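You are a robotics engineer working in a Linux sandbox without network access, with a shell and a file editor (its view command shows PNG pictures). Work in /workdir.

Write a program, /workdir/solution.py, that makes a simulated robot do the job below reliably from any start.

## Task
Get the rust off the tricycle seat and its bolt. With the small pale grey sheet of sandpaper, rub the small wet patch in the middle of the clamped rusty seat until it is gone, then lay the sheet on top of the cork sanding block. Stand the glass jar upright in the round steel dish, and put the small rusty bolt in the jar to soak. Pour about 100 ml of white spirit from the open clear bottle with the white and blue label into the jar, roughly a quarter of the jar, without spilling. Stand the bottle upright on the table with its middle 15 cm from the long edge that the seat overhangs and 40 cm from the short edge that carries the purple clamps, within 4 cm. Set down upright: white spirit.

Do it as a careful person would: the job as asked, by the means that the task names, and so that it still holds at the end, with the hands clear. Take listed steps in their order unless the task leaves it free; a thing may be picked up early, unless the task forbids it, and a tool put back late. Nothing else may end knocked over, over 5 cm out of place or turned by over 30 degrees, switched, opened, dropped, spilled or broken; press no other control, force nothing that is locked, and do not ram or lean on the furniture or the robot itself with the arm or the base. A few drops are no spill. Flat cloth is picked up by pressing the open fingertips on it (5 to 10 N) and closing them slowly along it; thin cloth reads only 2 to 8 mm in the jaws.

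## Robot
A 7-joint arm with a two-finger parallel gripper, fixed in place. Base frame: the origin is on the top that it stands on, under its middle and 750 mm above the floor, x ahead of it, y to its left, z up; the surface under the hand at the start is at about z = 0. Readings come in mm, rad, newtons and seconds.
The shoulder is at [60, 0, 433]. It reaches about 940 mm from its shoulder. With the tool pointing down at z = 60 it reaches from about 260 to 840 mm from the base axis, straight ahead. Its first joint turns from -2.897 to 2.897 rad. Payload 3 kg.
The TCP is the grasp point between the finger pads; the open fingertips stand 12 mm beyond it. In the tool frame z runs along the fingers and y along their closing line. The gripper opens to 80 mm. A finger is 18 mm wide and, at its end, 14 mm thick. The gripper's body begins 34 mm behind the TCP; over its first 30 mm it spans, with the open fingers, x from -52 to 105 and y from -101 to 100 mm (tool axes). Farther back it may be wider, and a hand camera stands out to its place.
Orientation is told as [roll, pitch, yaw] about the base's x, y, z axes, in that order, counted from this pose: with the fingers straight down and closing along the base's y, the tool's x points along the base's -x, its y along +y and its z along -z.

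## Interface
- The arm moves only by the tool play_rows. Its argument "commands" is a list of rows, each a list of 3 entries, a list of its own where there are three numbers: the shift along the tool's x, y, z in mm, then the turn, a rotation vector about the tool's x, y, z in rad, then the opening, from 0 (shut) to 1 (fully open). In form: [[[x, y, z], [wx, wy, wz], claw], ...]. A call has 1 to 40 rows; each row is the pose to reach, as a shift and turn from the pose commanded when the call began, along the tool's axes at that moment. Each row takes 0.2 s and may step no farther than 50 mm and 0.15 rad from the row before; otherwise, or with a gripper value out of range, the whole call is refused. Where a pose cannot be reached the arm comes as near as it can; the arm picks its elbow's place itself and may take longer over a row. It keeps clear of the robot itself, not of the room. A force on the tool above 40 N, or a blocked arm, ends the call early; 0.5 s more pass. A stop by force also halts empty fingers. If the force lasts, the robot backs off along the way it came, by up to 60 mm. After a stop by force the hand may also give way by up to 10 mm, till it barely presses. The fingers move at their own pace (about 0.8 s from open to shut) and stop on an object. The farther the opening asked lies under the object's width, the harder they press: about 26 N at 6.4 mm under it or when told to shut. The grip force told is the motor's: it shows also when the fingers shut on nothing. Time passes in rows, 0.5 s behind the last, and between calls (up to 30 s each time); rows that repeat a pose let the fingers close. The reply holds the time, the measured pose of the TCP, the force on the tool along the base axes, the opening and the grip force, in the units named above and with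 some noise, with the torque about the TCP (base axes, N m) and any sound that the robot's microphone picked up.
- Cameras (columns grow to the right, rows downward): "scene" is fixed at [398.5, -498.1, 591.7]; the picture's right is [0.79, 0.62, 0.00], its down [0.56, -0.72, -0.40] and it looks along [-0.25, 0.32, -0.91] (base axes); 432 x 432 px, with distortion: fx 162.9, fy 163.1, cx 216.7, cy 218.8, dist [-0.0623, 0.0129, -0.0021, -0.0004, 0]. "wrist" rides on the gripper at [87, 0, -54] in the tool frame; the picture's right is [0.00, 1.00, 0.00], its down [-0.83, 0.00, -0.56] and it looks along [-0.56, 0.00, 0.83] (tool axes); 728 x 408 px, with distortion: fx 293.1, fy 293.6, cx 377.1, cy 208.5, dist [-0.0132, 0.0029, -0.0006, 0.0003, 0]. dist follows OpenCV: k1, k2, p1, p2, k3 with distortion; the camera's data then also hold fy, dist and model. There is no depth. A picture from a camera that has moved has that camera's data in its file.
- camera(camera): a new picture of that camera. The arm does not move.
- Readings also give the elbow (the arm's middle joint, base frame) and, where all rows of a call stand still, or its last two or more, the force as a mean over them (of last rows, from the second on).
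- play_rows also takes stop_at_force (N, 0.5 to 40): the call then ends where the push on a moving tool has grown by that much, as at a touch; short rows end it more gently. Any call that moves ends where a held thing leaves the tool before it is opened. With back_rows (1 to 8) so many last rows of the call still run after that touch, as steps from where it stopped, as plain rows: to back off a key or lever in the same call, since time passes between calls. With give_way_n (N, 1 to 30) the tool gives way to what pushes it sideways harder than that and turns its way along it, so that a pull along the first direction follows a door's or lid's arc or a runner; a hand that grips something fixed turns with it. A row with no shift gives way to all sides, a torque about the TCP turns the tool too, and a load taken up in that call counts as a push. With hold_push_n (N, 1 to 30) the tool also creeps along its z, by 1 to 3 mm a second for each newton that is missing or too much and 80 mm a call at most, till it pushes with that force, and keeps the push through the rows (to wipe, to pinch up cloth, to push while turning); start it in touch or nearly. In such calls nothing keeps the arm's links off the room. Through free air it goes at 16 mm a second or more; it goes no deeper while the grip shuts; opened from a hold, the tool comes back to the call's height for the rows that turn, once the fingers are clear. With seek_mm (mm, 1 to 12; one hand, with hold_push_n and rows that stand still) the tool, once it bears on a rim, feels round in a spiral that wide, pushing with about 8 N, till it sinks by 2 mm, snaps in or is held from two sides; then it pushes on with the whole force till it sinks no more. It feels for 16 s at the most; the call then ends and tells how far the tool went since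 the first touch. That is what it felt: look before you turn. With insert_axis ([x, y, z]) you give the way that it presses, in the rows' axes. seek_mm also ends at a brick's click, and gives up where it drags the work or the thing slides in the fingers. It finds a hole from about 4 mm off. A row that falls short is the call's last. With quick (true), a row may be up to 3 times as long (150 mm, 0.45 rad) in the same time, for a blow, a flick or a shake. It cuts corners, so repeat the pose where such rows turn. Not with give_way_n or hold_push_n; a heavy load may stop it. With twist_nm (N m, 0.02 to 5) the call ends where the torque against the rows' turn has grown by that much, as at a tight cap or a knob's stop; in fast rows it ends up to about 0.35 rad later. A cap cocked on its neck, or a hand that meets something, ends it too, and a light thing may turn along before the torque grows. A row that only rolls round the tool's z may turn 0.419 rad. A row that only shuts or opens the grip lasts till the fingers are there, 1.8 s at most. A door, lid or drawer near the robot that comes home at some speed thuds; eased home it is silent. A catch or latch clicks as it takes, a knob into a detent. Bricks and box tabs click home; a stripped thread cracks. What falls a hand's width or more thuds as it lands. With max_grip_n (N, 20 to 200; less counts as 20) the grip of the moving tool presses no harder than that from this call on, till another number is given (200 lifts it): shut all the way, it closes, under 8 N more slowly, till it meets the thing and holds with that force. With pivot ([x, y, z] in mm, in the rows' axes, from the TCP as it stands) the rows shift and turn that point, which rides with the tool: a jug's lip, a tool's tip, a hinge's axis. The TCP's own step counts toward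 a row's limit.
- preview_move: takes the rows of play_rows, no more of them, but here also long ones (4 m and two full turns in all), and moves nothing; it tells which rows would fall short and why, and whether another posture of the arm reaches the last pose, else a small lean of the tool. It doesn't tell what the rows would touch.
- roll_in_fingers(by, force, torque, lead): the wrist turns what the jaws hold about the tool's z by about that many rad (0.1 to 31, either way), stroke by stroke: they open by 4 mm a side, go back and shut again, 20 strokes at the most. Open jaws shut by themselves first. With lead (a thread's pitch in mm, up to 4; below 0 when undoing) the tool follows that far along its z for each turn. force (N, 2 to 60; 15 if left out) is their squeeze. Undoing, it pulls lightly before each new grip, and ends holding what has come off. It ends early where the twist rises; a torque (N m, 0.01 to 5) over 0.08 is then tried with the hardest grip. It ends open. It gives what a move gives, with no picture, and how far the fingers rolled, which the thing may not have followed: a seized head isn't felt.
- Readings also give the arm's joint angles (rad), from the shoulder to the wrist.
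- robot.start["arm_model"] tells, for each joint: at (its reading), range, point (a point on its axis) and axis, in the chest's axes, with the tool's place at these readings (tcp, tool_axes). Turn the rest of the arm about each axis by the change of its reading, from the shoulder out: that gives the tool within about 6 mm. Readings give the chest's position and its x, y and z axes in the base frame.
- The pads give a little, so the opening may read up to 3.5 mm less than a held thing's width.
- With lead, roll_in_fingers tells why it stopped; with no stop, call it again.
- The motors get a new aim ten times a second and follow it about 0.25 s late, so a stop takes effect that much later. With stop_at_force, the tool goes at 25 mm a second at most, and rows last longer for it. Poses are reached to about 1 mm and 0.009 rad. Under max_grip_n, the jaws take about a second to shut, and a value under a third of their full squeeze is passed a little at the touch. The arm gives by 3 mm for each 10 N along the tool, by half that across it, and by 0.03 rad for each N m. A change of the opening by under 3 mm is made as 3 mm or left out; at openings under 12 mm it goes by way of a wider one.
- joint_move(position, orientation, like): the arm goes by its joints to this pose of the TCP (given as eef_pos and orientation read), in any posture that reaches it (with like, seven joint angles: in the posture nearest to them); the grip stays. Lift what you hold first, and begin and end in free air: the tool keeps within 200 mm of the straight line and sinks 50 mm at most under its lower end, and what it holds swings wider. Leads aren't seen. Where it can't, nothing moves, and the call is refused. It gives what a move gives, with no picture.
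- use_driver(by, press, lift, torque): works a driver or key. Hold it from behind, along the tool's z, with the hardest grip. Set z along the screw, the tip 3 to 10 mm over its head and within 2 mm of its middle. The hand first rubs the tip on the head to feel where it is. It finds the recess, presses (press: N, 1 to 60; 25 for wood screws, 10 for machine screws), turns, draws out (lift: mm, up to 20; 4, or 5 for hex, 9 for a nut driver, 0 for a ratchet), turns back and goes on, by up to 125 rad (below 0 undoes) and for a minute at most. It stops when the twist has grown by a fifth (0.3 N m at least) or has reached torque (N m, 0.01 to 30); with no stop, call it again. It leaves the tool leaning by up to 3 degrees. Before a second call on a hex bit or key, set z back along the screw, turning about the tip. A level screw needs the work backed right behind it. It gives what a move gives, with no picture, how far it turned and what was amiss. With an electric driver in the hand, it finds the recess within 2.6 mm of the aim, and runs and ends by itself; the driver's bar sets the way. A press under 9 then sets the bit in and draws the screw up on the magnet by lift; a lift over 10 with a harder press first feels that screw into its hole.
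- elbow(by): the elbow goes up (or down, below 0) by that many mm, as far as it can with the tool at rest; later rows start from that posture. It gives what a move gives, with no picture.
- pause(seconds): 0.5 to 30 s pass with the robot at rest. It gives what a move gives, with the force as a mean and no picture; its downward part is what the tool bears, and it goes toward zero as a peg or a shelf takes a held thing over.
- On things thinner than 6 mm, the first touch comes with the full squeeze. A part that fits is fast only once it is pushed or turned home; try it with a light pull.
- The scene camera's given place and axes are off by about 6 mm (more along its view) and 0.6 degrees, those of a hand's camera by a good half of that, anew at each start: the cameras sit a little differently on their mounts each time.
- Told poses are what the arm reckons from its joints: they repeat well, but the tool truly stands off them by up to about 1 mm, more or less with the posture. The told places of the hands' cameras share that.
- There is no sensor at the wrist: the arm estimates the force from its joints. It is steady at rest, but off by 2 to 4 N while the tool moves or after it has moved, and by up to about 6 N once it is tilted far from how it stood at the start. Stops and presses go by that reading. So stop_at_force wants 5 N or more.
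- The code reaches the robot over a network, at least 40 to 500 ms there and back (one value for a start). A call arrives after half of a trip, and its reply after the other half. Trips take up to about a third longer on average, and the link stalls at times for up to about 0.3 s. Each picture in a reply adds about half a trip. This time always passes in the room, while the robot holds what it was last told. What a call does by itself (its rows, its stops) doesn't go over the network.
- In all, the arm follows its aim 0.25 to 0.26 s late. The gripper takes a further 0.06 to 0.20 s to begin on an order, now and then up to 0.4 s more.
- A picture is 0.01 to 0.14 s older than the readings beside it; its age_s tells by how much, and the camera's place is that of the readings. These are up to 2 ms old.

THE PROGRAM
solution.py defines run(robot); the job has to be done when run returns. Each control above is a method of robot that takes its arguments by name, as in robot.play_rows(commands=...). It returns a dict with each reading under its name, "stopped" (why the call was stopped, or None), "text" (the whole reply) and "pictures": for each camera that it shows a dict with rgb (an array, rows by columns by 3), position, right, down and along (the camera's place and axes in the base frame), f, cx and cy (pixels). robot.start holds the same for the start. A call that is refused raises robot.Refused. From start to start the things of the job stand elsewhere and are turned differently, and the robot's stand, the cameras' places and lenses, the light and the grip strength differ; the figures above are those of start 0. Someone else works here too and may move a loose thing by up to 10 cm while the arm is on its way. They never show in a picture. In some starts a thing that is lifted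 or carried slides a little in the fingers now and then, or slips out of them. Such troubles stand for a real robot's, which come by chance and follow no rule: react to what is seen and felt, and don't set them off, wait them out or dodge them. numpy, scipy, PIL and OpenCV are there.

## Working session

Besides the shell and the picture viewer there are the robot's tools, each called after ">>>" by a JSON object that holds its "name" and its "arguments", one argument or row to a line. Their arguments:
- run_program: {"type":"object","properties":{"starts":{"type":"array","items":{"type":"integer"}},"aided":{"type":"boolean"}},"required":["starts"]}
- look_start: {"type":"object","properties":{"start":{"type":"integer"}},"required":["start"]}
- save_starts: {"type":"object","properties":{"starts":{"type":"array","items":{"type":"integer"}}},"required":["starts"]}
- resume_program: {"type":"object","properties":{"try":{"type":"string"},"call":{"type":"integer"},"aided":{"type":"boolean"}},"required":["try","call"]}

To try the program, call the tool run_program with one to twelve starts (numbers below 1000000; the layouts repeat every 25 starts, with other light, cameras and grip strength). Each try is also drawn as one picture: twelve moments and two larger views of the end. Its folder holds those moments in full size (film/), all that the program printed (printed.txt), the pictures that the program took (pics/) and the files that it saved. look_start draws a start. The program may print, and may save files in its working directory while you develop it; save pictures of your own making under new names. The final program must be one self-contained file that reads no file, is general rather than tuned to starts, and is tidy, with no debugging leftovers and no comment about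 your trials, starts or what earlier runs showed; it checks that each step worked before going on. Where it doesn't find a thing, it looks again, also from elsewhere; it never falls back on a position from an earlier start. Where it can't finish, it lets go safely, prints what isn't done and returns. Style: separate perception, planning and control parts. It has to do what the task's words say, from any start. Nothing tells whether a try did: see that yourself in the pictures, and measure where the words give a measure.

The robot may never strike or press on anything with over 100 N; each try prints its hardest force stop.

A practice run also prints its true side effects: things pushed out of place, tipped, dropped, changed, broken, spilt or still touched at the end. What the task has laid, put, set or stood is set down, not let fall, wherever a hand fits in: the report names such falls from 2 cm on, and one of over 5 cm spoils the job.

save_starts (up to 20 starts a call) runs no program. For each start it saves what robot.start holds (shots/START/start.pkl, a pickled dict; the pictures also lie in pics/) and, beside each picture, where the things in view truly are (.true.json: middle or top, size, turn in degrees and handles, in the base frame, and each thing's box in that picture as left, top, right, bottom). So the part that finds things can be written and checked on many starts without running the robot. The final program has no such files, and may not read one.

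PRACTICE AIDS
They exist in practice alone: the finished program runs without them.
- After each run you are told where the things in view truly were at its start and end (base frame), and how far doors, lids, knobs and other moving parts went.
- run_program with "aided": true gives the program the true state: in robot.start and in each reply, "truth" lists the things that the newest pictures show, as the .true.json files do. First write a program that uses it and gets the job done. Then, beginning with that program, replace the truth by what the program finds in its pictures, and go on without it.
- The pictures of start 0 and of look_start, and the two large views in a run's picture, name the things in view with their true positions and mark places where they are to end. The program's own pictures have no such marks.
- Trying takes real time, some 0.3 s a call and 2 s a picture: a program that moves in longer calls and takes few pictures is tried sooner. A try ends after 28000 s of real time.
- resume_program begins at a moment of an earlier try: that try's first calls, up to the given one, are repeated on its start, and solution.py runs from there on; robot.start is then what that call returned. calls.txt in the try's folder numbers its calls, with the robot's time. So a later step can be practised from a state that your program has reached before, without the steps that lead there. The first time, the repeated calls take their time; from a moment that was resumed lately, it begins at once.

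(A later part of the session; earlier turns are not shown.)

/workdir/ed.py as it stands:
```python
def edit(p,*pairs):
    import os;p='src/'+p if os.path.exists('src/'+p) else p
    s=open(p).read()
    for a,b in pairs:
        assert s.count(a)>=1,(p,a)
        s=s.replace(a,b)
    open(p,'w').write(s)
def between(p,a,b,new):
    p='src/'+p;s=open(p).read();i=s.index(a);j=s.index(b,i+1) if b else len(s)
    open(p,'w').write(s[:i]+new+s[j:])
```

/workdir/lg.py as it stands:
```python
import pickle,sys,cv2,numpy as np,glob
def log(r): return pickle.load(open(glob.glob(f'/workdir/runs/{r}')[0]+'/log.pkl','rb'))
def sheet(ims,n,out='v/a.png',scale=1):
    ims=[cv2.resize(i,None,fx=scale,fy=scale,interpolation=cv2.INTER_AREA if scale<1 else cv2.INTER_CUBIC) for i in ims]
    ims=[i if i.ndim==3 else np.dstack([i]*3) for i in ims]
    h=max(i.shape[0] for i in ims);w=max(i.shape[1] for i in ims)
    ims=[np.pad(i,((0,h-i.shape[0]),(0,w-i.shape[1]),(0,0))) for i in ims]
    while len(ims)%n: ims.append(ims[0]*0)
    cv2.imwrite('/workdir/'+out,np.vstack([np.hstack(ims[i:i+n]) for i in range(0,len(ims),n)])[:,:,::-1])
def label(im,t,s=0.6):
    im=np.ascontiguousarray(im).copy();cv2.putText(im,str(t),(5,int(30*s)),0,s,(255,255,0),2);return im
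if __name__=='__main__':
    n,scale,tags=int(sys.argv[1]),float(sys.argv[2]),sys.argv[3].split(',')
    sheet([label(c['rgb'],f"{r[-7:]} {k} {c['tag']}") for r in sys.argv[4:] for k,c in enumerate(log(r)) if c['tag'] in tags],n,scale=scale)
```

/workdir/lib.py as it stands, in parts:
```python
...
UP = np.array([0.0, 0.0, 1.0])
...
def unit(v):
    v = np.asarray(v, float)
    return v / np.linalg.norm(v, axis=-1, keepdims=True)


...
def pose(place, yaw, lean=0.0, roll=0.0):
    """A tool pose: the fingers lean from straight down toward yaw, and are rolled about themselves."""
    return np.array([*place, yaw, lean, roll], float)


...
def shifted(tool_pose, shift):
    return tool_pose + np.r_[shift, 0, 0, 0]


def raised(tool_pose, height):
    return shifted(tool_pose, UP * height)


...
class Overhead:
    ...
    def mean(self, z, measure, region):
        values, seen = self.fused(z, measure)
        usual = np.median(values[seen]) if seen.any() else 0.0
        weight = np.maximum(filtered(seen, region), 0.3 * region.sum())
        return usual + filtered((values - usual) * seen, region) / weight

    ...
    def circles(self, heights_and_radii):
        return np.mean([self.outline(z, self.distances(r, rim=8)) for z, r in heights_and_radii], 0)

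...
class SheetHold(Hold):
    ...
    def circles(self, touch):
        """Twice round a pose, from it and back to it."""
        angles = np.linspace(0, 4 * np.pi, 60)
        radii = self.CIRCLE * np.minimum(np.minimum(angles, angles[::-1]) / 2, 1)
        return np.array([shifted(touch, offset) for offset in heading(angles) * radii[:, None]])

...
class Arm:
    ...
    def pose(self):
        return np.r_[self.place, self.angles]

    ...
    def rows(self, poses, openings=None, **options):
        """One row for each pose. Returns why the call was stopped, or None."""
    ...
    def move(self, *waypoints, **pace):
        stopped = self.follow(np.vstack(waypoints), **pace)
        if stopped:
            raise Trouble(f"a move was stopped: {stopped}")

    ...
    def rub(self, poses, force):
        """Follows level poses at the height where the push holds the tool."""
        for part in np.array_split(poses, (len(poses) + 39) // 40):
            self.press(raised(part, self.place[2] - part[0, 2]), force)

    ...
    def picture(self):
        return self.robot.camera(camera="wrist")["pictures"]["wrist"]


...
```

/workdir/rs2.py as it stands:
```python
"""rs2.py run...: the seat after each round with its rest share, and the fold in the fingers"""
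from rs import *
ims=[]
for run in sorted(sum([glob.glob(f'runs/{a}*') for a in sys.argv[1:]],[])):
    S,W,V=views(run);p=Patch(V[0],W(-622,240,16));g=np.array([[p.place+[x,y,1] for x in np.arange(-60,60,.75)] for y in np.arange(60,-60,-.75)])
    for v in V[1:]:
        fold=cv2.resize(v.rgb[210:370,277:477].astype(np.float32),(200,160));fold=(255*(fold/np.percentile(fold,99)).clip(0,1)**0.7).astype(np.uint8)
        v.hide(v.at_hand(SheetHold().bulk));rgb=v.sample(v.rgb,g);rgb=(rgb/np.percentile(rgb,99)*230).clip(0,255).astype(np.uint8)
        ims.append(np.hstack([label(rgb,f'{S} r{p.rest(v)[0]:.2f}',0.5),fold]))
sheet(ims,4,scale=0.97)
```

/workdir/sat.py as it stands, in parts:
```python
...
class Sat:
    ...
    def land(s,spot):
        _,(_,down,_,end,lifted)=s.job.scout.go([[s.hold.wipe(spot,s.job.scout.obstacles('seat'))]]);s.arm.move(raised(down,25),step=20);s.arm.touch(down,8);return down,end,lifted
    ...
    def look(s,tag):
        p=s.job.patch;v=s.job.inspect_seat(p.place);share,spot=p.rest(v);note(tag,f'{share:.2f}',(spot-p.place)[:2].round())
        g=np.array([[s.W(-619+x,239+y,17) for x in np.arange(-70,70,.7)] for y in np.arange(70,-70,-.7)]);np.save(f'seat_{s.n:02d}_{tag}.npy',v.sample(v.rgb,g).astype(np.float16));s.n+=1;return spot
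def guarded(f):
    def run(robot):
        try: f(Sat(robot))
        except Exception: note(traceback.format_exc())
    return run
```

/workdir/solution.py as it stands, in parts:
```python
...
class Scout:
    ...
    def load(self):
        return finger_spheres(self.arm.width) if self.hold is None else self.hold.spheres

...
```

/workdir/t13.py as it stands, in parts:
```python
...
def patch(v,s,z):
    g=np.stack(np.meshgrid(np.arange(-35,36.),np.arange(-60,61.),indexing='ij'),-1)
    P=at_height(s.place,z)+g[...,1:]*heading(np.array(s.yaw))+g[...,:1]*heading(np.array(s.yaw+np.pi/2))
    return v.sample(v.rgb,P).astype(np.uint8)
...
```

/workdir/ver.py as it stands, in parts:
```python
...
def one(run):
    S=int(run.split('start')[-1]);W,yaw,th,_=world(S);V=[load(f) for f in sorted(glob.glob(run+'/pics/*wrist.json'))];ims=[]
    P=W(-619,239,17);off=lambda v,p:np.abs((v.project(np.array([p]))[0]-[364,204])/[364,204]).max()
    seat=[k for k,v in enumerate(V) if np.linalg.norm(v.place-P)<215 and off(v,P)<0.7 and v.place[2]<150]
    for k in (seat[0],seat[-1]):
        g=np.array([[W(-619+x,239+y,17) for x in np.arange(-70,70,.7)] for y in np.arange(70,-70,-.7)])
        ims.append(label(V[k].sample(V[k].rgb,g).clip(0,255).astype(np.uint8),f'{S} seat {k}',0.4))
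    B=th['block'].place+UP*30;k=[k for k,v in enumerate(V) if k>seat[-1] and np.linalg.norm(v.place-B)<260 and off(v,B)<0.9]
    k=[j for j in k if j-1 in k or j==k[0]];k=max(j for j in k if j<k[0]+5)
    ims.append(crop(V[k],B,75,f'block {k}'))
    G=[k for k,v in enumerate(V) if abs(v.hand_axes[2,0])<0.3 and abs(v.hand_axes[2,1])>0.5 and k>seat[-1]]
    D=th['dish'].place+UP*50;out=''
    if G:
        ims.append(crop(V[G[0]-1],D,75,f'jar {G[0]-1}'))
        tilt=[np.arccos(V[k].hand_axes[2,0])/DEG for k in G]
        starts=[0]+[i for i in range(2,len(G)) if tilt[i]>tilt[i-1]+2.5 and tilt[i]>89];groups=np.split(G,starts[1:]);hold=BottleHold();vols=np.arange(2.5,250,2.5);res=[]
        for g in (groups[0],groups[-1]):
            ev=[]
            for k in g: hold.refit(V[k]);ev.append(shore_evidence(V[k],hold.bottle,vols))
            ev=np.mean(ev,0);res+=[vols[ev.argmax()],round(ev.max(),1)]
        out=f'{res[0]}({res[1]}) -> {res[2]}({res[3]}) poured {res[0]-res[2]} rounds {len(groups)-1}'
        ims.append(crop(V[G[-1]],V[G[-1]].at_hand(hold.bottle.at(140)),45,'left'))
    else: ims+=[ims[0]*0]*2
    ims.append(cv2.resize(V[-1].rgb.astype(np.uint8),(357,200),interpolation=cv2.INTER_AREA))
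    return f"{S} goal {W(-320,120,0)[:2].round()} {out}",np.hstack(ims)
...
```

```bash
cd /workdir && cat runs/076_start401/solution.py; ls runs/076_start401/*.npy runs/075_start401/*.npy | xargs -n1 basename | tr '\n' ' '; python - <<'E'
import glob,numpy as np,cv2
from lg import sheet,label
ims=[]
for run in sorted(glob.glob('runs/076*')):
    fs=sorted(glob.glob(run+'/ref_*.npy'))
    for f in fs:
        r=np.load(f).astype(np.float32)
        ims.append(label(cv2.resize(r[20:150,50:260].clip(0,255).astype(np.uint8),None,fx=1.6,fy=1.6,interpolation=cv2.INTER_CUBIC),f.split('_')[-1][:-4]))
sheet(ims,len(fs),scale=0.8)
E
```

```text
import sys;sys.path.insert(0,"/workdir")
from sat import *
@guarded
def run(s):
    P=s.job.patch.place
    s.flat('dry');s.flat('dry2')
    s.round(P);s.flat('r1');a=s.look('r1');s.flat('r1b')
    s.dab(a);s.flat('dabA');s.dab(2*P-a);s.flat('dabB');a=s.look('dabs')
    s.round(a);s.flat('r2')
ref_00_dry.npy ref_01_r1.npy ref_03_dabA.npy ref_04_dabB.npy ref_06_r2.npy ref_08_dabC.npy seat_02_r1.npy seat_05_dabs.npy seat_07_r2.npy ref_00_dry.npy ref_01_dry2.npy ref_02_r1.npy ref_04_r1b.npy ref_05_dabA.npy ref_06_dabB.npy ref_08_r2.npy seat_03_r1.npy seat_07_dabs.npy 
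```

View /workdir/v/a.png

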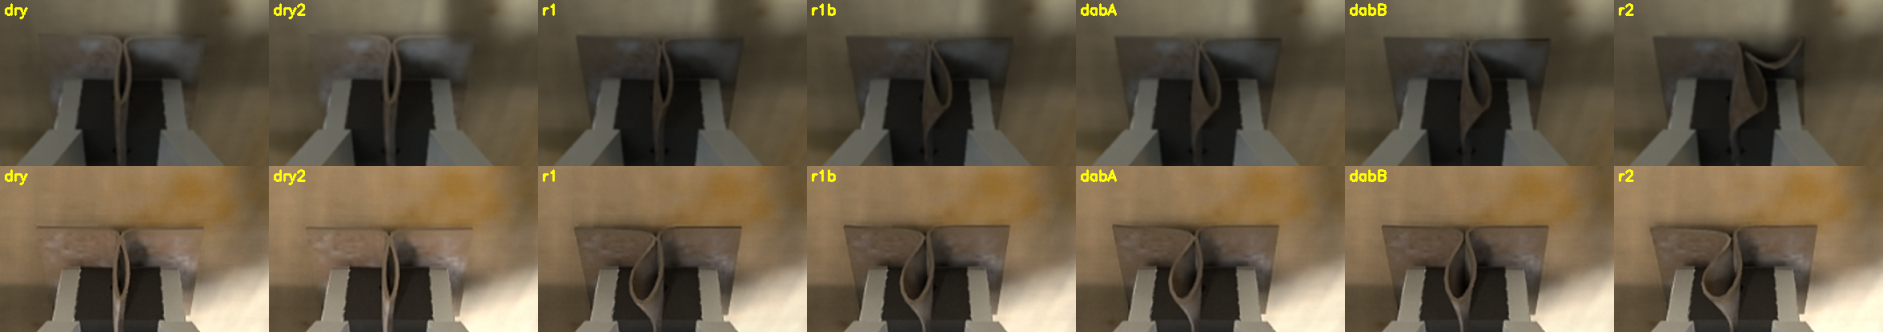

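```bash
cd /workdir && python - <<'E'
import glob,numpy as np
for run in sorted(glob.glob('runs/076*')):
    fs=sorted(glob.glob(run+'/ref_*.npy'));print(run)
    for f in fs:
        r=np.load(f).astype(np.float32).mean(2)
        L=r[74:92,86:108].mean();Rr=r[74:92,180:202].mean()
        bgl=r[74:110,52:70].mean();bgt=r[30:55,90:200].mean();bgr=r[60:90,220:250].mean()
        bg=(bgl+bgt+bgr)/3
        print(f"{f.split('_')[-1][:-4]:5s} L {L/bg:.3f} R {Rr/bg:.3f}  bg {bgl/bg:.3f} {bgt/bg:.3f} {bgr/bg:.3f} {bg:.1f}")
E
```

```text
runs/076_start401
dry   L 0.981 R 0.683  bg 0.961 1.243 0.796 71.0
dry2  L 0.983 R 0.698  bg 0.951 1.251 0.798 76.6
r1    L 0.811 R 0.576  bg 0.980 1.193 0.827 69.1
r1b   L 0.809 R 0.563  bg 0.981 1.201 0.818 69.4
dabA  L 0.816 R 0.580  bg 0.981 1.205 0.814 74.9
dabB  L 0.800 R 0.570  bg 0.961 1.234 0.805 72.8
r2    L 0.800 R 0.535  bg 0.975 1.194 0.831 73.6
runs/076_start418
dry   L 0.982 R 1.084  bg 0.999 1.056 0.945 109.8
dry2  L 0.972 R 1.072  bg 1.000 1.048 0.952 116.4
r1    L 0.764 R 0.853  bg 0.998 1.051 0.952 106.8
r1b   L 0.762 R 0.848  bg 1.000 1.048 0.953 108.3
dabA  L 0.766 R 0.852  bg 0.996 1.048 0.957 110.3
dabB  L 0.763 R 0.852  bg 0.998 1.046 0.956 110.1
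r2    L 0.749 R 0.856  bg 0.993 1.049 0.959 116.8
```

>>> {"name": "run_program", "arguments": {
  "starts": [528,529,530,531,532]
}}

```text
start 528: the program ran to its end; ended at 542 s after 185 calls; force stops 0; side effects: none; picture: runs/079_start528/film.png
truly, at the start (base frame, mm): sandpaper middle [290.0, 247.0, 1.0], its own corners [[244.0, 254.0, 0.0], [315.0, 209.0, 0.0], [336.0, 241.0, 0.0], [264.0, 286.0, 0.0]], 100% lying open; sanding block middle [429.0, 401.0, 15.0], turned -45.0 degrees; glass jar middle [81.0, 308.0, 50.0], turned -64.0 degrees; steel parts dish middle [275.0, -22.0, 21.0], turned -160.0 degrees; white spirit bottle middle [542.0, 259.0, 122.0], turned 12.0 degrees; work table top [601.0, -64.0, 0.0], turned -45.0 degrees; lamp head middle [641.0, 88.0, 218.0], turned to 0.0 degrees (shut -30.0, open 30.0); cordless drill gear slider middle [522.0, -55.0, 238.0], slid to 0.0 (shut 0.0, open 14.0); lamp button middle [629.0, 101.0, 145.0], slid to -0.0 (shut 0.0, open 4.0); cordless drill reversing slider middle [518.0, -47.0, 158.0], slid to 0.0 (shut 0.0, open 6.0); cordless drill middle [529.0, -62.0, 146.0], turned -45.0 degrees; work lamp middle [646.0, 83.0, 142.0], turned 133.0 degrees; grey primer can cap middle [773.0, 59.0, 186.0], turned -35.0 degrees; battery pack middle [646.0, 83.0, 28.0], turned 133.0 degrees; battery pack middle [509.0, -42.0, 28.0], turned -45.0 degrees; cordless drill wire brush middle [631.0, -164.0, 202.0], turned to 0.0 degrees (shut 0.0, open 360.0)
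truly, at the end (base frame, mm): sanding block middle [429.0, 400.0, 15.0], turned -45.0 degrees; glass jar middle [289.0, -19.0, 64.0], turned 150.0 degrees; steel parts dish middle [275.0, -22.0, 21.0], turned -160.0 degrees; white spirit bottle middle [459.0, 250.0, 122.0], turned -47.0 degrees; work table top [601.0, -64.0, 0.0], turned -45.0 degrees; lamp head middle [641.0, 88.0, 218.0], turned to 0.0 degrees (shut -30.0, open 30.0); lamp button middle [629.0, 101.0, 145.0], slid to -0.0 (shut 0.0, open 4.0); work lamp middle [646.0, 83.0, 142.0], turned 133.0 degrees; tricycle seat middle [314.0, 526.0, 8.0], turned -45.0 degrees; cordless drill gear slider middle [522.0, -55.0, 238.0], slid to 0.0 (shut 0.0, open 14.0); cordless drill reversing slider middle [518.0, -47.0, 158.0], slid to 0.0 (shut 0.0, open 6.0); battery pack middle [646.0, 83.0, 28.0], turned 133.0 degrees; cordless drill middle [529.0, -62.0, 146.0], turned -45.0 degrees; grey primer can cap middle [773.0, 59.0, 186.0], turned -35.0 degrees
truly, parts that move: lamp head turns from -30 (shut) to 30 (open) degrees: 0 at the start, 0 to 0 on the way, 0 at the end; cordless drill gear slider slides from 0 (shut) to 14 (open) mm: 0 at the start, 0 to 0 on the way, 0 at the end; lamp button slides from 0 (shut) to 4 (open) mm: -0 at the start, -0 to -0 on the way, -0 at the end; cordless drill reversing slider slides from 0 (shut) to 6 (open) mm: 0 at the start, 0 to 0 on the way, 0 at the end; cordless drill wire brush turns from 0 (shut) to 360 (open) degrees: 0 at the start, 0 to 0 on the way, 0 at the end; side clamp release lever turns from 0 (shut) to 12 (open) degrees: -0 at the start, -0 to -0 on the way, -0 at the end; corner clamp release lever turns from 0 (shut) to 12 (open) degrees: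 -0 at the start, -0 to -0 on the way, -0 at the end; side clamp jaw slides from 0 (shut) to 195 (open) mm: 45.6 at the start, 45.6 to 45.6 on the way, 45.6 at the end
All steps are carried out.
Left on the seat: wet spots that the soaked sheet does not take up, about 44% of the patch's area.

start 529: the program ran to its end; ended at 754 s after 213 calls; force stops 0; side effects: none; picture: runs/079_start529/film.png
truly, at the start (base frame, mm): sandpaper middle [219.0, 318.0, 1.0], its own corners [[174.0, 324.0, 0.0], [245.0, 280.0, 0.0], [265.0, 312.0, 0.0], [194.0, 357.0, 0.0]], 100% lying open; sanding block middle [505.0, 349.0, 15.0], turned -40.0 degrees; glass jar middle [59.0, 293.0, 50.0], turned 114.0 degrees; steel parts dish middle [249.0, -7.0, 21.0], turned -149.0 degrees; rusty bolt middle [268.0, 339.0, 15.0], turned -3.0 degrees; white spirit bottle middle [368.0, 373.0, 122.0], turned 39.0 degrees; work table top [530.0, 7.0, 0.0], turned -45.0 degrees; tricycle seat middle [243.0, 597.0, 8.0], turned -45.0 degrees; side bar clamp middle [86.0, 574.0, -112.0], turned -32.0 degrees; corner bar clamp middle [198.0, 694.0, -112.0], turned -43.0 degrees
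truly, at the end (base frame, mm): sandpaper middle [506.0, 350.0, 32.0], its own corners [[473.0, 371.0, 30.0], [508.0, 310.0, 30.0], [540.0, 329.0, 30.0], [506.0, 390.0, 31.0]], 95% lying open; sanding block middle [505.0, 349.0, 15.0], turned -40.0 degrees; glass jar middle [260.0, -8.0, 64.0], turned 43.0 degrees; steel parts dish middle [249.0, -7.0, 21.0], turned -148.0 degrees; white spirit bottle middle [389.0, 323.0, 122.0], turned -39.0 degrees; work table top [530.0, 7.0, 0.0], turned -45.0 degrees; lamp head middle [570.0, 158.0, 218.0], turned to 0.0 degrees (shut -30.0, open 30.0); lamp button middle [558.0, 171.0, 145.0], slid to -0.0 (shut 0.0, open 4.0); work lamp middle [575.0, 153.0, 142.0], turned 133.0 degrees; tricycle seat middle [244.0, 597.0, 8.0], turned -45.0 degrees; cordless drill gear slider middle [451.0, 16.0, 238.0], slid to 0.0 (shut 0.0, open 14.0); cordless drill reversing slider middle [447.0, 24.0, 158.0], slid to 0.0 (shut 0.0, open 6.0); battery pack middle [575.0, 153.0, 28.0], turned 133.0 degrees; cordless drill middle [458.0, 9.0, 146.0], turned -45.0 degrees; grey primer can cap middle [702.0, 129.0, 186.0], turned -35.0 degrees
truly, parts that move: lamp head turns from -30 (shut) to 30 (open) degrees: 0 at the start, 0 to 0 on the way, 0 at the end; cordless drill gear slider slides from 0 (shut) to 14 (open) mm: 0 at the start, 0 to 0 on the way, 0 at the end; lamp button slides from 0 (shut) to 4 (open) mm: -0 at the start, -0 to -0 on the way, -0 at the end; cordless drill reversing slider slides from 0 (shut) to 6 (open) mm: 0 at the start, 0 to 0 on the way, 0 at the end; cordless drill wire brush turns from 0 (shut) to 360 (open) degrees: 0 at the start, 0 to 0 on the way, 0 at the end; side clamp release lever turns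 from 0 (shut) to 12 (open) degrees: -0 at the start, -0 to -0 on the way, -0 at the end; corner clamp release lever turns from 0 (shut) to 12 (open) degrees: -0 at the start, -0 to -0 on the way, -0 at the end; side clamp jaw slides from 0 (shut) to 195 (open) mm: 45.6 at the start, 45.6 to 45.6 on the way, 45.6 at the end
Trouble: the jar is not in the fingers
All steps are carried out.
Left on the seat: wet spots that the soaked sheet does not take up, about 92% of the patch's area.

start 530: the program ran to its end; ended at 531 s after 192 calls; force stops 0; side effects: none; picture: runs/079_start530/film.png
truly, at the start (base frame, mm): sandpaper middle [389.0, -148.0, 1.0], its own corners [[395.0, -103.0, 0.0], [351.0, -174.0, 0.0], [383.0, -194.0, 0.0], [427.0, -123.0, 0.0]], 100% lying open; sanding block middle [486.0, -213.0, 15.0], turned 119.0 degrees; glass jar middle [512.0, 16.0, 50.0], turned 83.0 degrees; steel parts dish middle [182.0, -170.0, 21.0], turned 55.0 degrees; white spirit bottle middle [386.0, -315.0, 122.0], turned 126.0 degrees; work table top [78.0, -460.0, 0.0], turned -135.0 degrees; tricycle seat middle [667.0, -173.0, 8.0], turned -135.0 degrees; side bar clamp middle [645.0, -15.0, -112.0], turned -122.0 degrees
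truly, at the end (base frame, mm): sandpaper middle [480.0, -212.0, 34.0], its own corners [[503.0, -248.0, 32.0], [493.0, -171.0, 36.0], [456.0, -179.0, 35.0], [465.0, -252.0, 34.0]], 100% lying open; sanding block middle [486.0, -213.0, 15.0], turned 119.0 degrees; glass jar middle [193.0, -181.0, 64.0], turned 90.0 degrees; steel parts dish middle [182.0, -170.0, 21.0], turned 55.0 degrees; white spirit bottle middle [393.0, -318.0, 122.0], turned 65.0 degrees; work table top [78.0, -460.0, 0.0], turned -135.0 degrees; lamp head middle [229.0, -500.0, 218.0], turned to 0.0 degrees (shut -30.0, open 30.0); lamp button middle [242.0, -487.0, 145.0], slid to -0.0 (shut 0.0, open 4.0); work lamp middle [224.0, -504.0, 142.0], turned 43.0 degrees; tricycle seat middle [667.0, -173.0, 8.0], turned -135.0 degrees; cordless drill gear slider middle [86.0, -380.0, 238.0], slid to 0.0 (shut 0.0, open 14.0); cordless drill reversing slider middle [95.0, -376.0, 158.0], slid to 0.0 (shut 0.0, open 6.0); cordless drill middle [80.0, -387.0, 146.0], turned -135.0 degrees; battery pack middle [224.0, -504.0, 28.0], turned 43.0 degrees; grey primer can cap middle [200.0, -631.0, 186.0], turned -125.0 degrees
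truly, parts that move: lamp head turns from -30 (shut) to 30 (open) degrees: 0 at the start, 0 to 0 on the way, 0 at the end; cordless drill gear slider slides from 0 (shut) to 14 (open) mm: 0 at the start, 0 to 0 on the way, 0 at the end; cordless drill wire brush turns from 0 (shut) to 360 (open) degrees: 0 at the start, 0 to 0 on the way, 0 at the end; side clamp release lever turns from 0 (shut) to 12 (open) degrees: -0 at the start, -0 to -0 on the way, -0 at the end; corner clamp release lever turns from 0 (shut) to 12 (open) degrees: -0 at the start, -0 to -0 on the way, -0 at the end; side clamp jaw slides from 0 (shut) to 195 (open) mm: 45.6 at the start, 45.6 to 45.6 on the way, 45.6 at the end; corner clamp jaw slides from 0 (shut) to 195 (open) mm: 45.6 at the start, 45.6 to 45.6 on the way, 45.6 at the end; side clamp trigger turns from 0 (shut) to 17 (open) degrees: -0 at the start, -0 to -0 on the way, -0 at the end
Trouble: the jar is not in the fingers
All steps are carried out.
Left on the seat: wet spots that the soaked sheet does not take up, about 25% of the patch's area.

start 531: the program ran to its end; ended at 542 s after 187 calls; force stops 0; side effects: none; picture: runs/079_start531/film.png
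truly, at the start (base frame, mm): sandpaper middle [361.0, 177.0, 1.0], its own corners [[315.0, 183.0, 0.0], [386.0, 138.0, 0.0], [406.0, 171.0, 0.0], [335.0, 215.0, 0.0]], 100% lying open; sanding block middle [495.0, 314.0, 15.0], turned -16.0 degrees; glass jar middle [214.0, 295.0, 50.0], turned 172.0 degrees; steel parts dish middle [336.0, -22.0, 21.0], turned -43.0 degrees; rusty bolt middle [293.0, 173.0, 15.0], turned 149.0 degrees; white spirit bottle middle [583.0, 134.0, 122.0], turned -27.0 degrees; work table top [672.0, -134.0, 0.0], turned -45.0 degrees; tricycle seat middle [385.0, 455.0, 8.0], turned -45.0 degrees; side bar clamp middle [228.0, 433.0, -112.0], turned -32.0 degrees; corner bar clamp middle [339.0, 552.0, -112.0], turned -43.0 degrees
truly, at the end (base frame, mm): sandpaper middle [496.0, 308.0, 35.0], its own corners [[454.0, 300.0, 36.0], [527.0, 281.0, 35.0], [537.0, 317.0, 36.0], [465.0, 336.0, 34.0]], 100% lying open; sanding block middle [495.0, 314.0, 15.0], turned -16.0 degrees; glass jar middle [338.0, -21.0, 64.0], turned 169.0 degrees; steel parts dish middle [336.0, -22.0, 21.0], turned -43.0 degrees; white spirit bottle middle [532.0, 178.0, 122.0], turned -19.0 degrees; work table top [672.0, -134.0, 0.0], turned -45.0 degrees; lamp head middle [712.0, 17.0, 218.0], turned to 0.0 degrees (shut -30.0, open 30.0); lamp button middle [700.0, 30.0, 145.0], slid to -0.0 (shut 0.0, open 4.0); work lamp middle [716.0, 12.0, 142.0], turned 133.0 degrees; tricycle seat middle [385.0, 455.0, 8.0], turned -45.0 degrees; cordless drill gear slider middle [593.0, -126.0, 238.0], slid to 0.0 (shut 0.0, open 14.0); cordless drill reversing slider middle [588.0, -117.0, 158.0], slid to 0.0 (shut 0.0, open 6.0); battery pack middle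 [716.0, 12.0, 28.0], turned 133.0 degrees; cordless drill middle [599.0, -133.0, 146.0], turned -45.0 degrees; grey primer can cap middle [844.0, -12.0, 186.0], turned -35.0 degrees
truly, parts that move: cordless drill gear slider slides from 0 (shut) to 14 (open) mm: 0 at the start, 0 to 0 on the way, 0 at the end; lamp head turns from -30 (shut) to 30 (open) degrees: 0 at the start, 0 to 0 on the way, 0 at the end; cordless drill reversing slider slides from 0 (shut) to 6 (open) mm: 0 at the start, 0 to 0 on the way, 0 at the end; lamp button slides from 0 (shut) to 4 (open) mm: -0 at the start, -0 to -0 on the way, -0 at the end; cordless drill wire brush turns from 0 (shut) to 360 (open) degrees: 0 at the start, 0 to 0 on the way, 0 at the end; side clamp release lever turns from 0 (shut) to 12 (open) degrees: -0 at the start, -0 to -0 on the way, -0 at the end; corner clamp release lever turns from 0 (shut) to 12 (open) degrees: -0 at the start, -0 to -0 on the way, -0 at the end; side clamp jaw slides from 0 (shut) to 195 (open) mm: 45.6 at the start, 45.6 to 45.6 on the way, 45.6 at the end
All steps are carried out.
Left on the seat: wet spots that the soaked sheet does not take up, about 39% of the patch's area.

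start 532: the program ran to its end; ended at 499 s after 176 calls; force stops 0; side effects: none; picture: runs/079_start532/film.png
truly, at the start (base frame, mm): sandpaper middle [361.0, 177.0, 1.0], its own corners [[315.0, 183.0, 0.0], [386.0, 139.0, 0.0], [406.0, 171.0, 0.0], [335.0, 215.0, 0.0]], 100% lying open; sanding block middle [619.0, 237.0, 15.0], turned 46.0 degrees; glass jar middle [180.0, 319.0, 50.0], turned -161.0 degrees; steel parts dish middle [298.0, -68.0, 21.0], turned -33.0 degrees; white spirit bottle middle [573.0, 106.0, 122.0], turned -45.0 degrees; work table top [672.0, -134.0, 0.0], turned -45.0 degrees; cordless drill gear slider middle [593.0, -126.0, 238.0], slid to 0.0 (shut 0.0, open 14.0); lamp head middle [712.0, 17.0, 218.0], turned to 0.0 degrees (shut -30.0, open 30.0); lamp button middle [700.0, 30.0, 145.0], slid to -0.0 (shut 0.0, open 4.0); cordless drill middle [599.0, -132.0, 146.0], turned -45.0 degrees; work lamp middle [716.0, 12.0, 142.0], turned 133.0 degrees; battery pack middle [580.0, -113.0, 28.0], turned -45.0 degrees
truly, at the end (base frame, mm): sanding block middle [618.0, 237.0, 15.0], turned 46.0 degrees; glass jar middle [313.0, -71.0, 64.0], turned 152.0 degrees; steel parts dish middle [298.0, -68.0, 21.0], turned -33.0 degrees; white spirit bottle middle [522.0, 171.0, 122.0], turned -92.0 degrees; work table top [672.0, -134.0, 0.0], turned -45.0 degrees; lamp head middle [712.0, 17.0, 218.0], turned to 0.0 degrees (shut -30.0, open 30.0); lamp button middle [700.0, 30.0, 145.0], slid to -0.0 (shut 0.0, open 4.0); work lamp middle [716.0, 12.0, 142.0], turned 133.0 degrees; tricycle seat middle [385.0, 455.0, 8.0], turned -45.0 degrees; cordless drill gear slider middle [593.0, -126.0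, 238.0], slid to 0.0 (shut 0.0, open 14.0); cordless drill reversing slider middle [588.0, -117.0, 158.0], slid to 0.0 (shut 0.0, open 6.0); cordless drill middle [599.0, -132.0, 146.0], turned -45.0 degrees; battery pack middle [716.0, 12.0, 28.0], turned 133.0 degrees; grey primer can cap middle [844.0, -12.0, 186.0], turned -35.0 degrees; battery pack middle [580.0, -113.0, 28.0], turned -45.0 degrees
truly, parts that move: cordless drill gear slider slides from 0 (shut) to 14 (open) mm: 0 at the start, 0 to 0 on the way, 0 at the end; lamp head turns from -30 (shut) to 30 (open) degrees: 0 at the start, 0 to 0 on the way, 0 at the end; lamp button slides from 0 (shut) to 4 (open) mm: -0 at the start, -0 to -0 on the way, -0 at the end; cordless drill reversing slider slides from 0 (shut) to 6 (open) mm: 0 at the start, 0 to 0 on the way, 0 at the end; side clamp release lever turns from 0 (shut) to 12 (open) degrees: -0 at the start, -0 to -0 on the way, -0 at the end; corner clamp release lever turns from 0 (shut) to 12 (open) degrees: -0 at the start, -0 to -0 on the way, -0 at the end; side clamp jaw slides from 0 (shut) to 195 (open) mm: 45.6 at the start, 45.6 to 45.6 on the way, 45.6 at the end; corner clamp jaw slides from 0 (shut) to 195 (open) mm: 45.6 at the start, 45.6 to 45.6 on the way, 45.6 at the end
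All steps are carried out.
Left on the seat: wet spots that the soaked sheet does not take up, about 39% of the patch's area.
```

```bash
cd /workdir && cp solution.py old/sol_079.py && export OMP_NUM_THREADS=1 OPENBLAS_NUM_THREADS=1 && python - <<'E'
from ed import edit
edit('ver.py',("ev=np.mean(ev,0);res+=","ev=np.mean(ev,0)-9*(vols>(res[0]+8 if res else 999));res+="))
E
python ver.py 079 && cp v/a.png v/ver.png && python rs2.py 079
```

```text
528 goal [460. 248.] 132.5(1.1) -> 37.5(1.2) poured 95.0 rounds 2
529 goal [389. 318.] 135.0(0.8) -> 35.0(0.7) poured 100.0 rounds 2
530 goal [ 389. -318.] 140.0(1.2) -> 45.0(1.1) poured 95.0 rounds 2
531 goal [531. 177.] 132.5(1.2) -> 42.5(1.1) poured 90.0 rounds 2
532 goal [531. 177.] 132.5(1.2) -> 37.5(1.2) poured 95.0 rounds 2
```

View /workdir/v/ver.png

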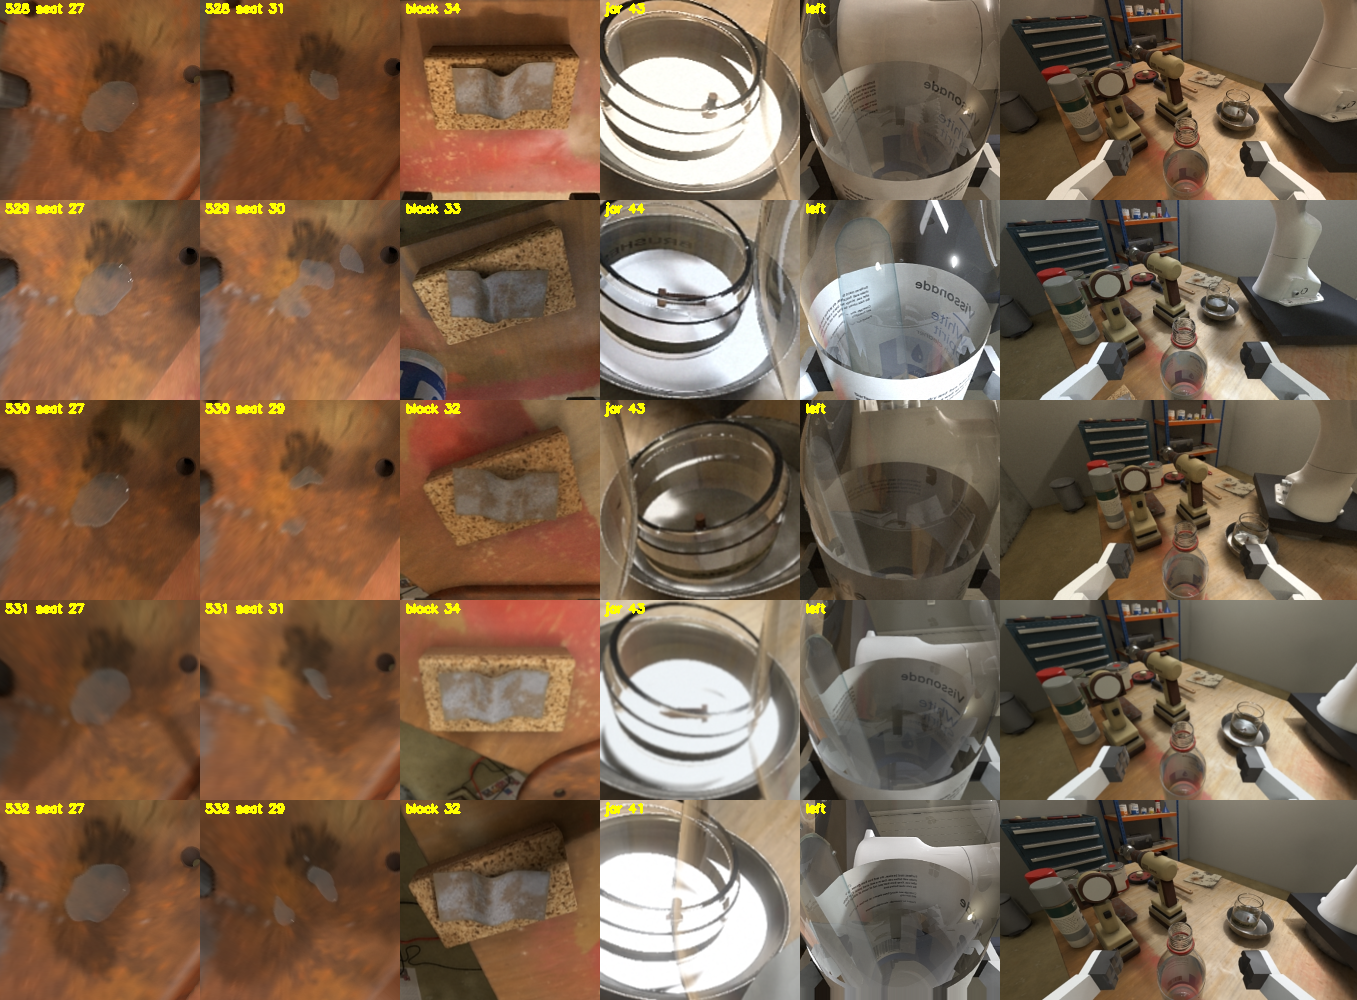

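View /workdir/v/a.png

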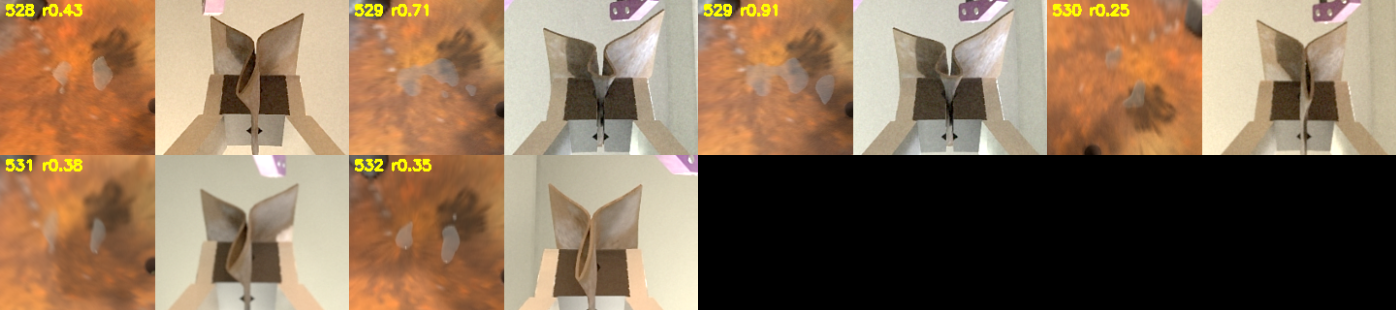

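```bash
cd /workdir && cat > sat3.py <<'E'
"""Aided rig: can very slow strokes carry the leftover along?"""
from sat import *
VAR=(S//25)%5
def snap(s,tag):
    cv2.imwrite(f'snap_{s.n:02d}_{tag}.png',np.asarray(s.arm.picture()['rgb'])[:,:,::-1]);s.n+=1
def stroke(s,down,end,lift,speed,across,length):
    arm=s.arm;d=unit((end-down)[:3])
    if across:
        d=np.cross(UP,d);d*=np.sign(d@(s.W(-619,100,0)-s.W(-619,239,0))+1e-6)
    start=arm.pose.copy();start[:2]=down[:2];start[3:]=down[3:]
    if lift: start=raised(start,lift+1.3);arm.move(start,step=0.3)
    path=np.linspace(start,shifted(start,d*length),int(length/speed*5))
    if lift:
        for part in np.array_split(path,(len(path)+39)//40): arm.rows(part)
    else: arm.rub(path,4.5)
    arm.move(raised(arm.pose,25),step=1.5);arm.move(raised(arm.pose,35),step=15)
def body(s):
    arm=s.arm;P=s.job.patch.place
    par=[(0,0.8,0,54),(0,1.2,1,70),(1.0,1.2,0,54),(5.0,1.2,1,70),(1.0,1.2,1,70)][VAR]
    down,end,lifted=s.land(P);arm.rub(np.vstack([[down]*20,s.hold.circles(down)]),4.5)
    stroke(s,down,end,*par);spot=s.look('a')
    down,end,lifted=s.land(spot);arm.rub(np.array([down]*10),4.5)
    stroke(s,down,end,*par);spot=s.look('b');snap(s,'end')
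run=guarded(body)
E
cat > solution.py <<'E'
import sys;sys.path.insert(0,'/workdir')
from sat3 import run
E
python -c "print([(s,(s//25)%5) for s in (143,168,193,218,243)])"
```

```text
[(143, 0), (168, 1), (193, 2), (218, 3), (243, 4)]
```

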